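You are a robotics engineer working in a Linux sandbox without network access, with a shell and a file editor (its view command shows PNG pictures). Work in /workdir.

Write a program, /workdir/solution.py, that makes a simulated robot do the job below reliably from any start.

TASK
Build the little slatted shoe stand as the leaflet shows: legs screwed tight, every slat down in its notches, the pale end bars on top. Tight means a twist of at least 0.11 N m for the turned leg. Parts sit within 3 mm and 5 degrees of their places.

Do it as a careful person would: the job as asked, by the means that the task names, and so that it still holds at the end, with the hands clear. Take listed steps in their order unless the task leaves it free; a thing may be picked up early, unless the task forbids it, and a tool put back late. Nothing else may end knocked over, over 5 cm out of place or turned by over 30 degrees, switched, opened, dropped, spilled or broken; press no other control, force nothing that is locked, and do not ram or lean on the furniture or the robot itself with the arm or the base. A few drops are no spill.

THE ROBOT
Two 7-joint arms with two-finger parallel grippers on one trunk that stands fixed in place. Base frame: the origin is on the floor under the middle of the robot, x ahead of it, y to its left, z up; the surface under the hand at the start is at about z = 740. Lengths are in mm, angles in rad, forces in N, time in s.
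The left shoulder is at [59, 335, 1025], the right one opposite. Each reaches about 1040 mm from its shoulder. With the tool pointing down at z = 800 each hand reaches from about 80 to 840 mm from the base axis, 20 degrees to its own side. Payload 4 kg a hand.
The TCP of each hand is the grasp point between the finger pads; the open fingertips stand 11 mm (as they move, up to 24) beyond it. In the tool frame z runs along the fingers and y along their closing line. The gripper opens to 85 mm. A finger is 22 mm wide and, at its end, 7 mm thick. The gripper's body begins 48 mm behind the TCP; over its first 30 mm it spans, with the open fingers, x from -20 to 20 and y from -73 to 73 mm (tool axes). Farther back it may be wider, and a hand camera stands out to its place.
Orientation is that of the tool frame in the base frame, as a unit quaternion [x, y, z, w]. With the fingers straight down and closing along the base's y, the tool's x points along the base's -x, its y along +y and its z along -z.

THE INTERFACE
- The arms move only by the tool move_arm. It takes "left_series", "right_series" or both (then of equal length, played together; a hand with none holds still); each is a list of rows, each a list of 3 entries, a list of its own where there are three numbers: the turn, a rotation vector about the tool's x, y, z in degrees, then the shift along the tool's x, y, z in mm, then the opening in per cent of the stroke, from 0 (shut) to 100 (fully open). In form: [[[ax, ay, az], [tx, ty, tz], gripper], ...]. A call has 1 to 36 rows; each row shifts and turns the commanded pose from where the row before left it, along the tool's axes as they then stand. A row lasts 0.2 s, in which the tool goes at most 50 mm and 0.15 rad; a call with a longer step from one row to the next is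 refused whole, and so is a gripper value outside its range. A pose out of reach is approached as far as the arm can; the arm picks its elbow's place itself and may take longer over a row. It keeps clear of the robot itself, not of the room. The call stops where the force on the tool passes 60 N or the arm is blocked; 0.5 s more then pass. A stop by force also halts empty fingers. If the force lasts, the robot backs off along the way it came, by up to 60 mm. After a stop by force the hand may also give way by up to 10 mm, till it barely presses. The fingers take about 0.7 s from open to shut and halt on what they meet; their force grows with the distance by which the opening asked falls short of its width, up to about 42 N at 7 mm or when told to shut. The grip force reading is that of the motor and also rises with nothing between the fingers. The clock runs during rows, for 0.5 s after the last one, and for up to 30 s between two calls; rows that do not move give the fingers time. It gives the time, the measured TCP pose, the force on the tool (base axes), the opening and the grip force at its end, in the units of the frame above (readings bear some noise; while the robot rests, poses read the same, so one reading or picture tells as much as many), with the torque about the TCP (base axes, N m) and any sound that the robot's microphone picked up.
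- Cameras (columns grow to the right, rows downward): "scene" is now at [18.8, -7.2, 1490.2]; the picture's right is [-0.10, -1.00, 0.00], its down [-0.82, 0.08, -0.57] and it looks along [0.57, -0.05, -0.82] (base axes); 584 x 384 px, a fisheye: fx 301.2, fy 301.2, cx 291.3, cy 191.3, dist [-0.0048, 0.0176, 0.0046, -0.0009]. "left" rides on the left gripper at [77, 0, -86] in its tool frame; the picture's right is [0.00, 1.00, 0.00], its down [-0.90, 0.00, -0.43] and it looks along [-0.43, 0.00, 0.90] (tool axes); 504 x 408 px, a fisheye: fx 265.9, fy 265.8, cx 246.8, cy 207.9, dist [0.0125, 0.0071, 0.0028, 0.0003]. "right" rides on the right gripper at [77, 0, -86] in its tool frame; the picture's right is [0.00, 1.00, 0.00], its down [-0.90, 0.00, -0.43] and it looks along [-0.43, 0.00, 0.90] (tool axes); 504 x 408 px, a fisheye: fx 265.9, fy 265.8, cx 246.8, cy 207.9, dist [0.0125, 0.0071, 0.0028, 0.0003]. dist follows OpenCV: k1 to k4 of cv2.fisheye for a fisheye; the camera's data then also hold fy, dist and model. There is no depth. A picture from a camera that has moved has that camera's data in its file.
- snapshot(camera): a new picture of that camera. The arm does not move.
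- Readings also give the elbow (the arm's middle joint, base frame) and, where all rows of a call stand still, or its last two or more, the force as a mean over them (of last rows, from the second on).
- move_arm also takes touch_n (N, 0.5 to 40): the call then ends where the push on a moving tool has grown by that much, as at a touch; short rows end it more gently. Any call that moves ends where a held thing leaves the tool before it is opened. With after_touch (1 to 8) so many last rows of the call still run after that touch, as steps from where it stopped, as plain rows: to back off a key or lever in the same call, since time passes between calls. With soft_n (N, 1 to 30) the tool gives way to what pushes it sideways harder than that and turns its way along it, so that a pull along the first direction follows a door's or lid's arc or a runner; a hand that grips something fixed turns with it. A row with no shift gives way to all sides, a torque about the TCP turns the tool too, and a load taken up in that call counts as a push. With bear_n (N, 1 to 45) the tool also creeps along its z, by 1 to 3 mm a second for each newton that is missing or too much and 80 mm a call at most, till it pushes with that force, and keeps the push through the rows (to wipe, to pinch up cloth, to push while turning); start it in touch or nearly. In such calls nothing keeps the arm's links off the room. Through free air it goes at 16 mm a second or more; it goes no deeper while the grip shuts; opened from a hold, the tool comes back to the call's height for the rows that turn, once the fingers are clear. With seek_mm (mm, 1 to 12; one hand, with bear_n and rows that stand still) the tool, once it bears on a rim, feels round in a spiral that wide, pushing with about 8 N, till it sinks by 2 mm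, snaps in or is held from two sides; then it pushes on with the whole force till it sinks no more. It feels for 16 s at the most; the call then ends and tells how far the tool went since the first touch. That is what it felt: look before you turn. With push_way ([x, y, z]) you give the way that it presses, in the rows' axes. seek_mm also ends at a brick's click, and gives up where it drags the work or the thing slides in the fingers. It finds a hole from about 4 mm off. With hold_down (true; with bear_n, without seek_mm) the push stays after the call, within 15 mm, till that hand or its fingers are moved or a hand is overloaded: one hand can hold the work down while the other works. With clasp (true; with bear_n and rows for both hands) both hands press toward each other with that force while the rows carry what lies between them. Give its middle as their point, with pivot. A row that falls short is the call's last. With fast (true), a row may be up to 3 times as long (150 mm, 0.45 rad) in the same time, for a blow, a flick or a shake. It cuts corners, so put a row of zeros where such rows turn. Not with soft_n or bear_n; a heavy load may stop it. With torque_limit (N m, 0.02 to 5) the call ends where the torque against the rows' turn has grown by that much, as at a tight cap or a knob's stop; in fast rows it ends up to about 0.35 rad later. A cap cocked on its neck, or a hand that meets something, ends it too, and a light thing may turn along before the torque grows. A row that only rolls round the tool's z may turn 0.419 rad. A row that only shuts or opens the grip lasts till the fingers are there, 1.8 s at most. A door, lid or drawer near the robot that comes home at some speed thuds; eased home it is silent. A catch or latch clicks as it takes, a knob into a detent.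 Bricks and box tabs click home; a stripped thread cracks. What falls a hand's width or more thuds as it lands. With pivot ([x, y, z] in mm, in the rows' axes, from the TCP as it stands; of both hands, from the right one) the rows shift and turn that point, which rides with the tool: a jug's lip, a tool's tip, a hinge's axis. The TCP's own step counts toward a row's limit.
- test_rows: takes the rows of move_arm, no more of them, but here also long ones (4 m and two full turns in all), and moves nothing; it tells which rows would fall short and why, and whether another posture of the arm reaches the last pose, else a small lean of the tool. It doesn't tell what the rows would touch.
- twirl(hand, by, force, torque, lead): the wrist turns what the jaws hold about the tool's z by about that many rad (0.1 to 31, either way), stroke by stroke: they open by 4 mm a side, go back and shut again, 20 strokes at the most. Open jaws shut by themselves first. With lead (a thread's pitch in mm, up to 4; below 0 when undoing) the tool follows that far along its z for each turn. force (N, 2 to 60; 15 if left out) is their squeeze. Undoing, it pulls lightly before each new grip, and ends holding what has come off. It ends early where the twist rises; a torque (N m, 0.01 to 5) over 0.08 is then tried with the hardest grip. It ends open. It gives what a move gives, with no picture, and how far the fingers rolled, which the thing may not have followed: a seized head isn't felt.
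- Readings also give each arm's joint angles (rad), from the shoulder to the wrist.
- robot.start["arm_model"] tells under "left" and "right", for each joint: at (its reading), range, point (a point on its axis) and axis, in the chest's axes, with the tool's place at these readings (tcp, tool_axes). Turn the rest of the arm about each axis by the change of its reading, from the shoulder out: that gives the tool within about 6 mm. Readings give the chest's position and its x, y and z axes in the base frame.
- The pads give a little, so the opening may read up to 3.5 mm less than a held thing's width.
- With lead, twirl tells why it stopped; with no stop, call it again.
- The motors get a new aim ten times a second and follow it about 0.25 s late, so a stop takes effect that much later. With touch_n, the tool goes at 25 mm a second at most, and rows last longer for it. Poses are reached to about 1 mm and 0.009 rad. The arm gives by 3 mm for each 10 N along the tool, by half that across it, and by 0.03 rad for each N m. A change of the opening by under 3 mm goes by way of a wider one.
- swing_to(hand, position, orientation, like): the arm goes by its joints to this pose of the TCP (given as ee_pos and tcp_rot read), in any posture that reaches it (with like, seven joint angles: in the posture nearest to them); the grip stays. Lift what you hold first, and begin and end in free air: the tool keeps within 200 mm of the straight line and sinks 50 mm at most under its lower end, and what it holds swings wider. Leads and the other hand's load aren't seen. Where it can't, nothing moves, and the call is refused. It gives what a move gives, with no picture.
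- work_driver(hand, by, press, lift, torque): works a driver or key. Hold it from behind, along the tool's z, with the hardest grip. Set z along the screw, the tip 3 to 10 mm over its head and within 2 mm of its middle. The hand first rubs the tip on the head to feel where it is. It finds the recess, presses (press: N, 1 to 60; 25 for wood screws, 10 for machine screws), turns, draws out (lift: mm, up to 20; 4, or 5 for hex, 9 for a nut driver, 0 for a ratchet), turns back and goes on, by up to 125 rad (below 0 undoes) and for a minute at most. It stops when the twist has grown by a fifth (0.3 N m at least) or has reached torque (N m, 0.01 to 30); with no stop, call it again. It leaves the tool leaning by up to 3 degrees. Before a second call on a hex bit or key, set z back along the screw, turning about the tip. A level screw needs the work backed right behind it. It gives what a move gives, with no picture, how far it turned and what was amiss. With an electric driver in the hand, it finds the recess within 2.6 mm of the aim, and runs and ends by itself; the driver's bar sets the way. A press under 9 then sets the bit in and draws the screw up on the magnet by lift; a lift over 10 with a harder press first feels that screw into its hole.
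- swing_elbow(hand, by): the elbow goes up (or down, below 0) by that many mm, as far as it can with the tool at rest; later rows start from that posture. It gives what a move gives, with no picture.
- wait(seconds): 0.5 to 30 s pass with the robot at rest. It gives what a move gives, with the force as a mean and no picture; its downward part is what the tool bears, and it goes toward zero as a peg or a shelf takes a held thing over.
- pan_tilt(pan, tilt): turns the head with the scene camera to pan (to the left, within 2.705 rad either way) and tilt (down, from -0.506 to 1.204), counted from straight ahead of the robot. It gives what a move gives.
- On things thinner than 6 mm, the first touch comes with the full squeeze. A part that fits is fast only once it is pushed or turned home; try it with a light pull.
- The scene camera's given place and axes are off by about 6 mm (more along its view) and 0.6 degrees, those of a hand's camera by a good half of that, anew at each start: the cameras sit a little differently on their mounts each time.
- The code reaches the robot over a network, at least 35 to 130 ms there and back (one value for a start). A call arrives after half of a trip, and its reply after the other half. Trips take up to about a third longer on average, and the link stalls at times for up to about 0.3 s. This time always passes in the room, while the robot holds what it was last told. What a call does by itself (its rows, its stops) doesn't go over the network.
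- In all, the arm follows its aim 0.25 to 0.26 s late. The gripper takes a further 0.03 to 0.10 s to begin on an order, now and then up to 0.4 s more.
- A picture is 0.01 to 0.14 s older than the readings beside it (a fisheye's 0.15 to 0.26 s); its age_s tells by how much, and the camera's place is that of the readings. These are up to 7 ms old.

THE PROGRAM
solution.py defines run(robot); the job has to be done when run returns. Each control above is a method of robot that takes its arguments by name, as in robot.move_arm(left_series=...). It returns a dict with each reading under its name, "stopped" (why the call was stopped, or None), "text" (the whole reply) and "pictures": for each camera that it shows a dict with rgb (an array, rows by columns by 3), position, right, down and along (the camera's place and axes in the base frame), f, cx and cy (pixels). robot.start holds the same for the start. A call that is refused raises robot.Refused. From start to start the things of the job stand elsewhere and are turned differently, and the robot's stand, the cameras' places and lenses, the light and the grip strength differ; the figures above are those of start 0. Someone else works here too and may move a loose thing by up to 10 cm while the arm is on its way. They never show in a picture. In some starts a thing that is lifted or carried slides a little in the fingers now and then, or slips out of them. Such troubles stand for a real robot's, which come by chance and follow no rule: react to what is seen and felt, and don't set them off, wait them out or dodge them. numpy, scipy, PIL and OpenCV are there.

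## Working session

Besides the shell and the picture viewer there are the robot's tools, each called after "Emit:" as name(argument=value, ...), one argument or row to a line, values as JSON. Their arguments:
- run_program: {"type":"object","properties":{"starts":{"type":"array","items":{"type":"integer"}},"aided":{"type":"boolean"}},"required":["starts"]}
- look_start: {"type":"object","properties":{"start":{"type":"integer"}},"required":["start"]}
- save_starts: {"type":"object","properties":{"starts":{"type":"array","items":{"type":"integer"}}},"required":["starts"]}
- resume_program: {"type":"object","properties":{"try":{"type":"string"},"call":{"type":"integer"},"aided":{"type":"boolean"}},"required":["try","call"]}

Start 0 reads:
time: 0.0
left_ee_pos: [485.6, 244.3, 1028.3]
left_tcp_rot: [0.0, 1.0, -0.002, 0.001]
left_ft_force: [0.5, -0.8, -0.1]
left_torque: [0.0, 0.02, 0.0]
left_width: 85.2
left_gripper_force: 0.1
left_joint angles: [-0.246, 0.389, -0.641, 1.515, 0.234, 1.314, 2.724]
left_elbow: [210.5, 377.1, 1417.0]
right_ee_pos: [430.4, -161.3, 1086.0]
right_tcp_rot: [0.0, 1.0, 0.0, 0.0]
right_ft_force: [-0.5, 0.2, 0.1]
right_torque: [-0.04, 0.0, 0.0]
right_width: 85.0
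right_gripper_force: 0.0
right_joint angles: [-0.122, 0.311, -0.759, 1.449, 0.213, 1.466, 2.508]
right_elbow: [183.1, -351.7, 1427.9]
chest position: [-0.0, -0.1, 1025.0]
chest axes: [[1.0, 0.0004, 0.0], [-0.0004, 1.0, 0.0], [0.0, 0.0, 1.0]]
head pan, tilt: [-0.096, 0.965]
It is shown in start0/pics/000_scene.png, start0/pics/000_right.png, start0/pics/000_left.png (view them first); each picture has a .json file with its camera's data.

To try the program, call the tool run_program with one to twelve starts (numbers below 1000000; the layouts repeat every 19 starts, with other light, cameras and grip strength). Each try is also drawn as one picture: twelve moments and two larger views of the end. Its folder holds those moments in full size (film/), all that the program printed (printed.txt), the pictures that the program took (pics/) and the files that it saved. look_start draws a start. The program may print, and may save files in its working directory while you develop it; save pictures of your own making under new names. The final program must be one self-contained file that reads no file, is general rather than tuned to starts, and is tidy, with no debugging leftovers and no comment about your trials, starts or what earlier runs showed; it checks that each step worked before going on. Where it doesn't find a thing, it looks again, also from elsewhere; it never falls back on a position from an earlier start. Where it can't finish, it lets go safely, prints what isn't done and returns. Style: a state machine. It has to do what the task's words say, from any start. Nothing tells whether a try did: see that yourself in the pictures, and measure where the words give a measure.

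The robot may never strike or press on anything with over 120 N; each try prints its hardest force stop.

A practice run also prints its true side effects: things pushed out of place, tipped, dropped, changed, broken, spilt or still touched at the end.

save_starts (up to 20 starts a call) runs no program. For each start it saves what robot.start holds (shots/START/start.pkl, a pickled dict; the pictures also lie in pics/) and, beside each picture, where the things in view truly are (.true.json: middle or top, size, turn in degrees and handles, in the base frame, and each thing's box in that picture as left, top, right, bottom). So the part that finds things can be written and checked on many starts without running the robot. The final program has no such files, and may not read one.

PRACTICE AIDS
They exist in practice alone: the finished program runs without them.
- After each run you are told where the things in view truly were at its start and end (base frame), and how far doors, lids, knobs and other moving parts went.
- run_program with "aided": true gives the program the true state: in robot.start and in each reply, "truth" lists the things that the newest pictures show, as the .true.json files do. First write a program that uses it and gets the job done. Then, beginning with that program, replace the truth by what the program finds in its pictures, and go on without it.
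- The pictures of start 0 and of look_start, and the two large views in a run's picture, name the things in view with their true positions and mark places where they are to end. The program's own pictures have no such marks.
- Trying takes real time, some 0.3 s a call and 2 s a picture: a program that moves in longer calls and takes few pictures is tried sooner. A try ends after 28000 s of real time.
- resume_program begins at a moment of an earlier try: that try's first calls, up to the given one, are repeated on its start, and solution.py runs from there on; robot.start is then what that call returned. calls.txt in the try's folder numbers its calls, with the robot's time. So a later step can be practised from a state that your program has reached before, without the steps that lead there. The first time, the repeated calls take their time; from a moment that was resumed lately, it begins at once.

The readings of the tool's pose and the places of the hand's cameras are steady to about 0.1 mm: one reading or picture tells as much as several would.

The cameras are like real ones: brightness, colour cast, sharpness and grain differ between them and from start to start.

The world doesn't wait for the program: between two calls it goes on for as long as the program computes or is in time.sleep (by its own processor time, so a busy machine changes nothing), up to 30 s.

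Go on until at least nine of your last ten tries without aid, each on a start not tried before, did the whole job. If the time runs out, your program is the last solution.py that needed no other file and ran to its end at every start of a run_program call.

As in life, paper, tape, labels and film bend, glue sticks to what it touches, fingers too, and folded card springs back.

```bash
cd /workdir; ls -laR . | head -50; for f in start0/pics/*.json; do echo $f; cat $f; echo; done; nproc; free -g; python3 -c "import numpy, scipy, cv2, PIL; print(numpy.__version__, scipy.__version__, cv2.__version__, PIL.__version__)"; python3 --version; pip list 2>/dev/null
```

```text
.:
total 16
drwxr-xr-x  4 agent agent 4096 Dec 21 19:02 .
drwxr-xr-x 22 root  root  4096 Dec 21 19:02 ..
drwxr-xr-x  2 agent agent 4096 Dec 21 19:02 pics
drwxr-xr-x  3 agent agent 4096 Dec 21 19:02 start0

./pics:
total 8
drwxr-xr-x 2 agent agent 4096 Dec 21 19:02 .
drwxr-xr-x 4 agent agent 4096 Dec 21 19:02 ..

./start0:
total 12
drwxr-xr-x 3 agent agent 4096 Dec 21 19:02 .
drwxr-xr-x 4 agent agent 4096 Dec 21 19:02 ..
drwxr-xr-x 2 agent agent 4096 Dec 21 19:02 pics

./start0/pics:
total 904
drwxr-xr-x 2 agent agent   4096 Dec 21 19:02 .
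drwxr-xr-x 3 agent agent   4096 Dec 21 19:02 ..
-rw-r--r-- 1 agent agent    269 Jan  1  1970 000_left.json
-rw-r--r-- 1 agent agent 278698 Jan  1  1970 000_left.png
-rw-r--r-- 1 agent agent    270 Jan  1  1970 000_right.json
-rw-r--r-- 1 agent agent 304597 Jan  1  1970 000_right.png
-rw-r--r-- 1 agent agent    272 Jan  1  1970 000_scene.json
-rw-r--r-- 1 agent agent 314361 Jan  1  1970 000_scene.png
start0/pics/000_left.json
{"position": [408.8, 244.2, 1113.5], "right": [0.0016, 1.0, -0.0035], "down": [0.9015, 0.0002, 0.4328], "along": [0.4328, -0.0039, -0.9015], "f": 265.9, "cx": 246.8, "cy": 207.9, "fy": 265.8, "dist": [0.0125, 0.0071, 0.0028, 0.0003], "model": "fisheye", "age_s": 0.169}
start0/pics/000_right.json
{"position": [354.4, -161.3, 1172.0], "right": [0.002, 1.0, -0.0007], "down": [0.9018, -0.0016, 0.4322], "along": [0.4322, -0.0015, -0.9018], "f": 265.9, "cx": 246.8, "cy": 207.9, "fy": 265.8, "dist": [0.0125, 0.0071, 0.0028, 0.0003], "model": "fisheye", "age_s": 0.157}
start0/pics/000_scene.json
{"position": [18.8, -7.2, 1490.2], "right": [-0.0951, -0.9955, 0.0], "down": [-0.8185, 0.0782, -0.5691], "along": [0.5666, -0.0541, -0.8222], "f": 301.2, "cx": 291.3, "cy": 191.3, "fy": 301.2, "dist": [-0.0048, 0.0176, 0.0046, -0.0009], "model": "fisheye", "age_s": 0.175}
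2
               total        used        free      shared  buff/cache   available
Mem:               3           0           3           0           0           3
Swap:              0           0           0
2.3.5 1.16.1 4.12.0 12.3.0
Python 3.13.15
```

View /workdir/start0/pics/000_scene.png

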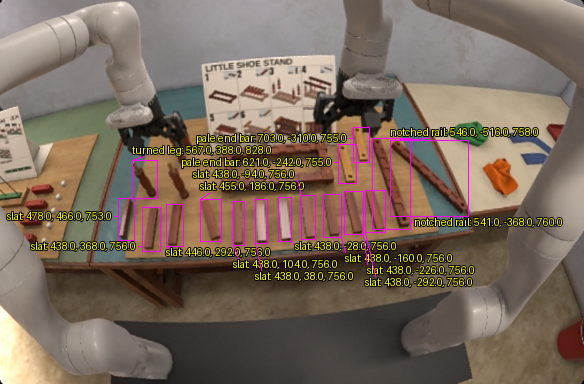

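View /workdir/start0/pics/000_right.png

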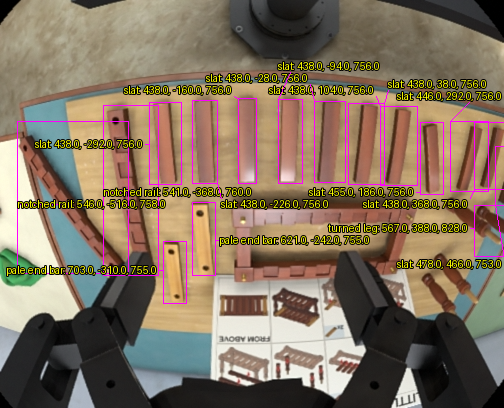

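View /workdir/start0/pics/000_left.png

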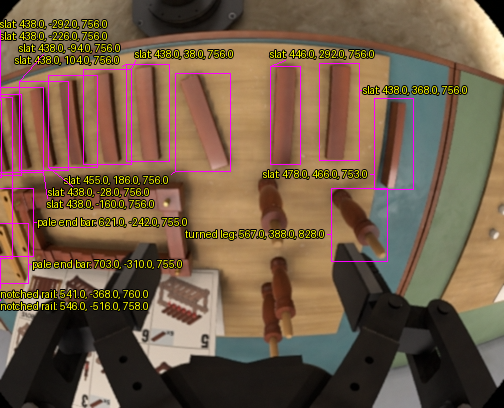

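Emit:
save_starts(
  starts=[0,1,2,3,4,5,6,7,8,9,10,11,12,13,14,15,16,17,18],
)

```text
shots/0: start.pkl, pics/000_scene.true.json, pics/000_right.true.json, pics/000_left.true.json
shots/1: start.pkl, pics/000_scene.true.json, pics/000_right.true.json, pics/000_left.true.json
shots/2: start.pkl, pics/000_scene.true.json, pics/000_right.true.json, pics/000_left.true.json
shots/3: start.pkl, pics/000_scene.true.json, pics/000_right.true.json, pics/000_left.true.json
shots/4: start.pkl, pics/000_scene.true.json, pics/000_right.true.json, pics/000_left.true.json
shots/5: start.pkl, pics/000_scene.true.json, pics/000_right.true.json, pics/000_left.true.json
shots/6: start.pkl, pics/000_scene.true.json, pics/000_right.true.json, pics/000_left.true.json
shots/7: start.pkl, pics/000_scene.true.json, pics/000_right.true.json, pics/000_left.true.json
shots/8: start.pkl, pics/000_scene.true.json, pics/000_right.true.json, pics/000_left.true.json
shots/9: start.pkl, pics/000_scene.true.json, pics/000_right.true.json, pics/000_left.true.json
shots/10: start.pkl, pics/000_scene.true.json, pics/000_right.true.json, pics/000_left.true.json
shots/11: start.pkl, pics/000_scene.true.json, pics/000_right.true.json, pics/000_left.true.json
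shots/12: start.pkl, pics/000_scene.true.json, pics/000_right.true.json, pics/000_left.true.json
shots/13: start.pkl, pics/000_scene.true.json, pics/000_right.true.json, pics/000_left.true.json
shots/14: start.pkl, pics/000_scene.true.json, pics/000_right.true.json, pics/000_left.true.json
shots/15: start.pkl, pics/000_scene.true.json, pics/000_right.true.json, pics/000_left.true.json
shots/16: start.pkl, pics/000_scene.true.json, pics/000_right.true.json, pics/000_left.true.json
shots/17: start.pkl, pics/000_scene.true.json, pics/000_right.true.json, pics/000_left.true.json
shots/18: start.pkl, pics/000_scene.true.json, pics/000_right.true.json, pics/000_left.true.json
```

```bash
cd /workdir; ls -R shots/0; cat shots/0/pics/000_scene.true.json; echo; cat shots/0/pics/000_right.true.json; echo;  cat shots/0/pics/000_left.true.json; python3 -c "
import pickle
d=pickle.load(open('shots/0/start.pkl','rb'))
for k,v in d.items():
    if k=='pictures':
        for c,p in v.items(): print(c,{a:(b if a!='rgb' else b.shape) for a,b in p.items()})
    else: print(k,':',v)
"
```

```text
shots/0:
pics
start.pkl

shots/0/pics:
000_left.json
000_left.png
000_left.true.json
000_right.json
000_right.png
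000_right.true.json
000_scene.json
000_scene.png
000_scene.true.json
{"time_s": 0.0, "things": [{"name": "notched rail", "centre": [541.0, -368.0, 760.0], "size": [334.0, 30.0, 22.0], "yaw": 0.0, "tilt": 0, "foot_top_z": [749.0, 771.0], "box": [372, 138, 410, 229]}, {"name": "pale end bar", "centre": [621.0, -242.0, 755.0], "size": [154.0, 28.0, 13.0], "yaw": 0.0, "tilt": 0, "foot_top_z": [749.0, 762.0], "box": [338, 144, 356, 183]}, {"name": "notched rail", "centre": [546.0, -516.0, 758.0], "size": [334.0, 30.0, 22.0], "yaw": 31.0, "tilt": 4, "foot_top_z": [740.0, 775.0], "box": [390, 140, 468, 216]}, {"name": "pale end bar", "centre": [703.0, -310.0, 755.0], "size": [154.0, 28.0, 13.0], "yaw": -4.0, "tilt": 0, "foot_top_z": [749.0, 762.0], "box": [353, 127, 369, 162]}, {"name": "slat", "centre": [438.0, 368.0, 756.0], "size": [26.0, 133.0, 14.0], "yaw": -90.0, "tilt": 0, "foot_top_z": [749.0, 763.0], "box": [142, 207, 160, 251]}, {"name": "slat", "centre": [446.0, 292.0, 756.0], "size": [26.0, 133.0, 14.0], "yaw": 88.0, "tilt": 0, "foot_top_z": [749.0, 763.0], "box": [166, 204, 183, 246]}, {"name": "slat", "centre": [478.0, 466.0, 753.0], "size": [26.0, 133.0, 14.0], "yaw": -89.0, "tilt": 90, "foot_top_z": [740.0, 766.0], "box": [118, 198, 134, 240]}, {"name": "slat", "centre": [455.0, 186.0, 756.0], "size": [26.0, 133.0, 14.0], "yaw": -73.0, "tilt": 0, "foot_top_z": [749.0, 763.0], "box": [200, 199, 221, 241]}, {"name": "slat", "centre": [438.0, 104.0, 756.0], "size": [26.0, 133.0, 14.0], "yaw": -90.0, "tilt": 0, "foot_top_z": [749.0, 763.0], "box": [233, 201, 244, 245]}, {"name": "slat", "centre": [438.0, 38.0, 756.0], "size": [26.0, 133.0, 14.0], "yaw": -90.0, "tilt": 0, "foot_top_z": [749.0, 763.0], "box": [255, 199, 267, 243]}, {"name": "slat", "centre": [438.0, -28.0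, 756.0], "size": [26.0, 133.0, 14.0], "yaw": -90.0, "tilt": 0, "foot_top_z": [749.0, 763.0], "box": [278, 197, 291, 241]}, {"name": "slat", "centre": [438.0, -94.0, 756.0], "size": [26.0, 133.0, 14.0], "yaw": -90.0, "tilt": 0, "foot_top_z": [749.0, 763.0], "box": [301, 195, 315, 239]}, {"name": "slat", "centre": [438.0, -160.0, 756.0], "size": [26.0, 133.0, 14.0], "yaw": -90.0, "tilt": 0, "foot_top_z": [749.0, 763.0], "box": [323, 194, 341, 237]}, {"name": "slat", "centre": [438.0, -226.0, 756.0], "size": [26.0, 133.0, 14.0], "yaw": -90.0, "tilt": 0, "foot_top_z": [749.0, 763.0], "box": [344, 191, 363, 234]}, {"name": "slat", "centre": [438.0, -292.0, 756.0], "size": [26.0, 133.0, 14.0], "yaw": -90.0, "tilt": 0, "foot_top_z": [749.0, 763.0], "box": [365, 190, 385, 232]}, {"name": "turned leg", "centre": [567.0, 388.0, 828.0], "size": [30.0, 30.0, 159.0], "yaw": -150.0, "tilt": 0, "foot_top_z": [749.0, 908.0], "box": [132, 160, 157, 198]}]}
{"time_s": 0.0, "things": [{"name": "notched rail", "centre": [541.0, -368.0, 760.0], "size": [334.0, 30.0, 22.0], "yaw": 0.0, "tilt": 0, "foot_top_z": [749.0, 771.0], "box": [103, 105, 158, 275]}, {"name": "pale end bar", "centre": [621.0, -242.0, 755.0], "size": [154.0, 28.0, 13.0], "yaw": 0.0, "tilt": 0, "foot_top_z": [749.0, 762.0], "box": [192, 202, 215, 275]}, {"name": "notched rail", "centre": [546.0, -516.0, 758.0], "size": [334.0, 30.0, 22.0], "yaw": 31.0, "tilt": 4, "foot_top_z": [740.0, 775.0], "box": [17, 121, 128, 273]}, {"name": "pale end bar", "centre": [703.0, -310.0, 755.0], "size": [154.0, 28.0, 13.0], "yaw": -4.0, "tilt": 0, "foot_top_z": [749.0, 762.0], "box": [163, 241, 186, 303]}, {"name": "slat", "centre": [438.0, 368.0, 756.0], "size": [26.0, 133.0, 14.0], "yaw": -90.0, "tilt": 0, "foot_top_z": [749.0, 763.0],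 "box": [474, 122, 509, 189]}, {"name": "slat", "centre": [446.0, 292.0, 756.0], "size": [26.0, 133.0, 14.0], "yaw": 88.0, "tilt": 0, "foot_top_z": [749.0, 763.0], "box": [450, 121, 488, 191]}, {"name": "slat", "centre": [478.0, 466.0, 753.0], "size": [26.0, 133.0, 14.0], "yaw": -89.0, "tilt": 90, "foot_top_z": [740.0, 766.0], "box": [495, 146, 525, 205]}, {"name": "slat", "centre": [455.0, 186.0, 756.0], "size": [26.0, 133.0, 14.0], "yaw": -73.0, "tilt": 0, "foot_top_z": [749.0, 763.0], "box": [420, 122, 443, 194]}, {"name": "slat", "centre": [438.0, 104.0, 756.0], "size": [26.0, 133.0, 14.0], "yaw": -90.0, "tilt": 0, "foot_top_z": [749.0, 763.0], "box": [380, 106, 417, 185]}, {"name": "slat", "centre": [438.0, 38.0, 756.0], "size": [26.0, 133.0, 14.0], "yaw": -90.0, "tilt": 0, "foot_top_z": [749.0, 763.0], "box": [348, 103, 384, 184]}, {"name": "slat", "centre": [438.0, -28.0, 756.0], "size": [26.0, 133.0, 14.0], "yaw": -90.0, "tilt": 0, "foot_top_z": [749.0, 763.0], "box": [314, 101, 345, 182]}, {"name": "slat", "centre": [438.0, -94.0, 756.0], "size": [26.0, 133.0, 14.0], "yaw": -90.0, "tilt": 0, "foot_top_z": [749.0, 763.0], "box": [278, 99, 302, 183]}, {"name": "slat", "centre": [438.0, -160.0, 756.0], "size": [26.0, 133.0, 14.0], "yaw": -90.0, "tilt": 0, "foot_top_z": [749.0, 763.0], "box": [238, 98, 256, 183]}, {"name": "slat", "centre": [438.0, -226.0, 756.0], "size": [26.0, 133.0, 14.0], "yaw": -90.0, "tilt": 0, "foot_top_z": [749.0, 763.0], "box": [192, 100, 217, 183]}, {"name": "slat", "centre": [438.0, -292.0, 756.0], "size": [26.0, 133.0, 14.0], "yaw": -90.0, "tilt": 0, "foot_top_z": [749.0, 763.0], "box": [149, 102, 181, 184]}, {"name": "turned leg", "centre": [567.0, 388.0, 828.0], "size": [30.0, 30.0, 159.0], "yaw": -150.0, "tilt": 0, "foot_top_z": [749.0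, 908.0], "box": [474, 205, 531, 256]}]}
{"time_s": 0.0, "things": [{"name": "notched rail", "centre": [541.0, -368.0, 760.0], "size": [334.0, 30.0, 22.0], "yaw": 0.0, "tilt": 0, "foot_top_z": [749.0, 771.0], "box": [-60, 97, 12, 258]}, {"name": "pale end bar", "centre": [621.0, -242.0, 755.0], "size": [154.0, 28.0, 13.0], "yaw": 0.0, "tilt": 0, "foot_top_z": [749.0, 762.0], "box": [-1, 188, 33, 256]}, {"name": "notched rail", "centre": [546.0, -516.0, 758.0], "size": [334.0, 30.0, 22.0], "yaw": 31.0, "tilt": 4, "foot_top_z": [740.0, 775.0], "box": [-64, 155, -14, 252]}, {"name": "pale end bar", "centre": [703.0, -310.0, 755.0], "size": [154.0, 28.0, 13.0], "yaw": -4.0, "tilt": 0, "foot_top_z": [749.0, 762.0], "box": [-5, 223, 28, 283]}, {"name": "slat", "centre": [438.0, 368.0, 756.0], "size": [26.0, 133.0, 14.0], "yaw": -90.0, "tilt": 0, "foot_top_z": [749.0, 763.0], "box": [319, 63, 359, 160]}, {"name": "slat", "centre": [446.0, 292.0, 756.0], "size": [26.0, 133.0, 14.0], "yaw": 88.0, "tilt": 0, "foot_top_z": [749.0, 763.0], "box": [270, 66, 300, 164]}, {"name": "slat", "centre": [478.0, 466.0, 753.0], "size": [26.0, 133.0, 14.0], "yaw": -89.0, "tilt": 90, "foot_top_z": [740.0, 766.0], "box": [374, 98, 413, 189]}, {"name": "slat", "centre": [455.0, 186.0, 756.0], "size": [26.0, 133.0, 14.0], "yaw": -73.0, "tilt": 0, "foot_top_z": [749.0, 763.0], "box": [175, 73, 230, 171]}, {"name": "slat", "centre": [438.0, 104.0, 756.0], "size": [26.0, 133.0, 14.0], "yaw": -90.0, "tilt": 0, "foot_top_z": [749.0, 763.0], "box": [126, 64, 169, 161]}, {"name": "slat", "centre": [438.0, 38.0, 756.0], "size": [26.0, 133.0, 14.0], "yaw": -90.0, "tilt": 0, "foot_top_z": [749.0, 763.0], "box": [83, 69, 131, 164]}, {"name": "slat", "centre": [438.0, -28.0, 756.0], "size": [26.0, 133.0, 14.0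], "yaw": -90.0, "tilt": 0, "foot_top_z": [749.0, 763.0], "box": [48, 75, 97, 167]}, {"name": "slat", "centre": [438.0, -94.0, 756.0], "size": [26.0, 133.0, 14.0], "yaw": -90.0, "tilt": 0, "foot_top_z": [749.0, 763.0], "box": [19, 81, 68, 170]}, {"name": "slat", "centre": [438.0, -160.0, 756.0], "size": [26.0, 133.0, 14.0], "yaw": -90.0, "tilt": 0, "foot_top_z": [749.0, 763.0], "box": [-5, 87, 43, 172]}, {"name": "slat", "centre": [438.0, -226.0, 756.0], "size": [26.0, 133.0, 14.0], "yaw": -90.0, "tilt": 0, "foot_top_z": [749.0, 763.0], "box": [-24, 94, 21, 175]}, {"name": "slat", "centre": [438.0, -292.0, 756.0], "size": [26.0, 133.0, 14.0], "yaw": -90.0, "tilt": 0, "foot_top_z": [749.0, 763.0], "box": [-41, 100, 1, 177]}, {"name": "turned leg", "centre": [567.0, 388.0, 828.0], "size": [30.0, 30.0, 159.0], "yaw": -150.0, "tilt": 0, "foot_top_z": [749.0, 908.0], "box": [331, 188, 387, 261]}]}stopped : None
text : time: 0.0
left_ee_pos: [485.6, 244.3, 1028.3]
left_tcp_rot: [0.0, 1.0, -0.002, 0.001]
left_ft_force: [0.5, -0.8, -0.1]
left_torque: [0.0, 0.02, 0.0]
left_width: 85.2
left_gripper_force: 0.1
left_joint angles: [-0.246, 0.389, -0.641, 1.515, 0.234, 1.314, 2.724]
left_elbow: [210.5, 377.1, 1417.0]
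right_ee_pos: [430.4, -161.3, 1086.0]
right_tcp_rot: [0.0, 1.0, 0.0, 0.0]
right_ft_force: [-0.5, 0.2, 0.1]
right_torque: [-0.04, 0.0, 0.0]
right_width: 85.0
right_gripper_force: 0.0
right_joint angles: [-0.122, 0.311, -0.759, 1.449, 0.213, 1.466, 2.508]
right_elbow: [183.1, -351.7, 1427.9]
chest position: [-0.0, -0.1, 1025.0]
chest axes: [[1.0, 0.0004, 0.0], [-0.0004, 1.0, 0.0], [0.0, 0.0, 1.0]]
head pan, tilt: [-0.096, 0.965]
time : 0.0
left_ee_pos : [485.6, 244.3, 1028.3]
left_tcp_rot : [0.0, 1.0, -0.002, 0.001]
left_ft_force : [0.5, -0.8, -0.1]
left_torque : [0.0, 0.02, 0.0]
left_width : 85.2
left_gripper_force : 0.1
left_joint angles : [-0.246, 0.389, -0.641, 1.515, 0.234, 1.314, 2.724]
left_elbow : [210.5, 377.1, 1417.0]
right_ee_pos : [430.4, -161.3, 1086.0]
right_tcp_rot : [0.0, 1.0, 0.0, 0.0]
right_ft_force : [-0.5, 0.2, 0.1]
right_torque : [-0.04, 0.0, 0.0]
right_width : 85.0
right_gripper_force : 0.0
right_joint angles : [-0.122, 0.311, -0.759, 1.449, 0.213, 1.466, 2.508]
right_elbow : [183.1, -351.7, 1427.9]
chest position : [-0.0, -0.1, 1025.0]
chest axes : [[1.0, 0.0004, 0.0], [-0.0004, 1.0, 0.0], [0.0, 0.0, 1.0]]
head pan, tilt : [-0.096, 0.965]
scene {'position': array([  18.8,   -7.2, 1490.2]), 'right': array([-0.0951, -0.9955,  0.    ]), 'down': array([-0.8185,  0.0782, -0.5691]), 'along': array([ 0.5666, -0.0541, -0.8222]), 'f': 301.2, 'cx': 291.3, 'cy': 191.3, 'fy': 301.2, 'dist': array([-0.0048,  0.0176,  0.0046, -0.0009]), 'model': 'fisheye', 'age_s': 0.175, 'rgb': (384, 584, 3)}
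right {'position': array([ 354.4, -161.3, 1172. ]), 'right': array([ 2.e-03,  1.e+00, -7.e-04]), 'down': array([ 0.9018, -0.0016,  0.4322]), 'along': array([ 0.4322, -0.0015, -0.9018]), 'f': 265.9, 'cx': 246.8, 'cy': 207.9, 'fy': 265.8, 'dist': array([0.0125, 0.0071, 0.0028, 0.0003]), 'model': 'fisheye', 'age_s': 0.157, 'rgb': (408, 504, 3)}
left {'position': array([ 408.8,  244.2, 1113.5]), 'right': array([ 0.0016,  1.    , -0.0035]), 'down': array([9.015e-01, 2.000e-04, 4.328e-01]), 'along': array([ 0.4328, -0.0039, -0.9015]), 'f': 265.9, 'cx': 246.8, 'cy': 207.9, 'fy': 265.8, 'dist': array([0.0125, 0.0071, 0.0028, 0.0003]), 'model': 'fisheye', 'age_s': 0.169, 'rgb': (408, 504, 3)}
arm_model : {'left': {'at': [-0.24679, 0.38851, -0.64036, 1.51564, 0.23353, 1.31353, 2.72428], 'range': [[-3.05433, 3.05433], [-2.19911, 2.19911], [-3.05433, 3.05433], [0.03491, 2.53073], [-3.05433, 3.05433], [-2.04204, 2.04204], [-3.05433, 3.05433]], 'point': [[60.0, 330.0, -128.4], [58.7, 335.2, 0.0], [134.4, 360.9, 194.7], [209.5, 374.5, 390.9], [391.7, 286.9, 339.7], [485.3, 245.2, 313.0], [485.4, 244.5, 145.5]], 'axis': [[0.0, 0.0, -1.0], [-0.2443, 0.9697, 0.0], [0.3673, 0.0925, 0.9255], [0.3404, 0.9126, -0.2263], [0.8845, -0.3925, -0.2523], [0.405, 0.9143, -0.0026], [0.001, -0.0032, -1.0]], 'slides': [False, False, False, False, False, False, False], 'tcp': [485.6, 244.0, 3.5], 'tool_axes': [[-1.0, -0.0003, -0.001], [-0.0003, 1.0, -0.0032], [0.001, -0.0032, -1.0]]}, 'right': {'at': [-0.12252, 0.31015, -0.75887, 1.44862, 0.21276, 1.46677, 2.50751], 'range': [[-3.05433, 3.05433], [-2.19911, 2.19911], [-3.05433, 3.05433], [0.03491, 2.53073], [-3.05433, 3.05433], [-2.04204, 2.04204], [-3.05433, 3.05433]], 'point': [[60.0, -330.0, -128.4], [59.3, -335.3, 0.0], [122.3, -349.5, 200.3], [182.4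, -352.3, 402.0], [345.8, -224.3, 381.7], [430.6, -161.7, 370.7], [430.5, -161.6, 203.3]], 'axis': [[0.0, 0.0, 1.0], [0.1222, 0.9925, 0.0], [-0.3029, 0.0373, -0.9523], [-0.5617, 0.8003, 0.21], [-0.8011, -0.5895, 0.1038], [-0.5927, 0.8054, 0.0], [0.0, 0.0, 1.0]], 'slides': [False, False, False, False, False, False, False], 'tcp': [430.5, -161.6, 61.2], 'tool_axes': [[-1.0, -0.0003, 0.0], [-0.0003, 1.0, 0.0], [0.0, 0.0, -1.0]]}}
```

```bash
cd /workdir; mkdir -p view; python3 -c "
from PIL import Image
import numpy as np
for cam in ['scene']:
  for k,g in enumerate([range(0,6),range(6,12),range(12,19)]):
    ims=[Image.open(f'shots/{i}/pics/000_{cam}.png').crop((60,20,540,300)).resize((720,420),Image.LANCZOS) for i in g]
    W=Image.new('RGB',(1440,420*((len(ims)+1)//2)))
    for j,im in enumerate(ims): W.paste(im,((j%2)*720,(j//2)*420))
    W.save(f'view/{cam}_{k}.png')
im=Image.open('shots/0/pics/000_scene.png').crop((100,40,480,260)).resize((1520,880),Image.LANCZOS); im.save('view/s0.png')
"
```

```text
(no output)
```

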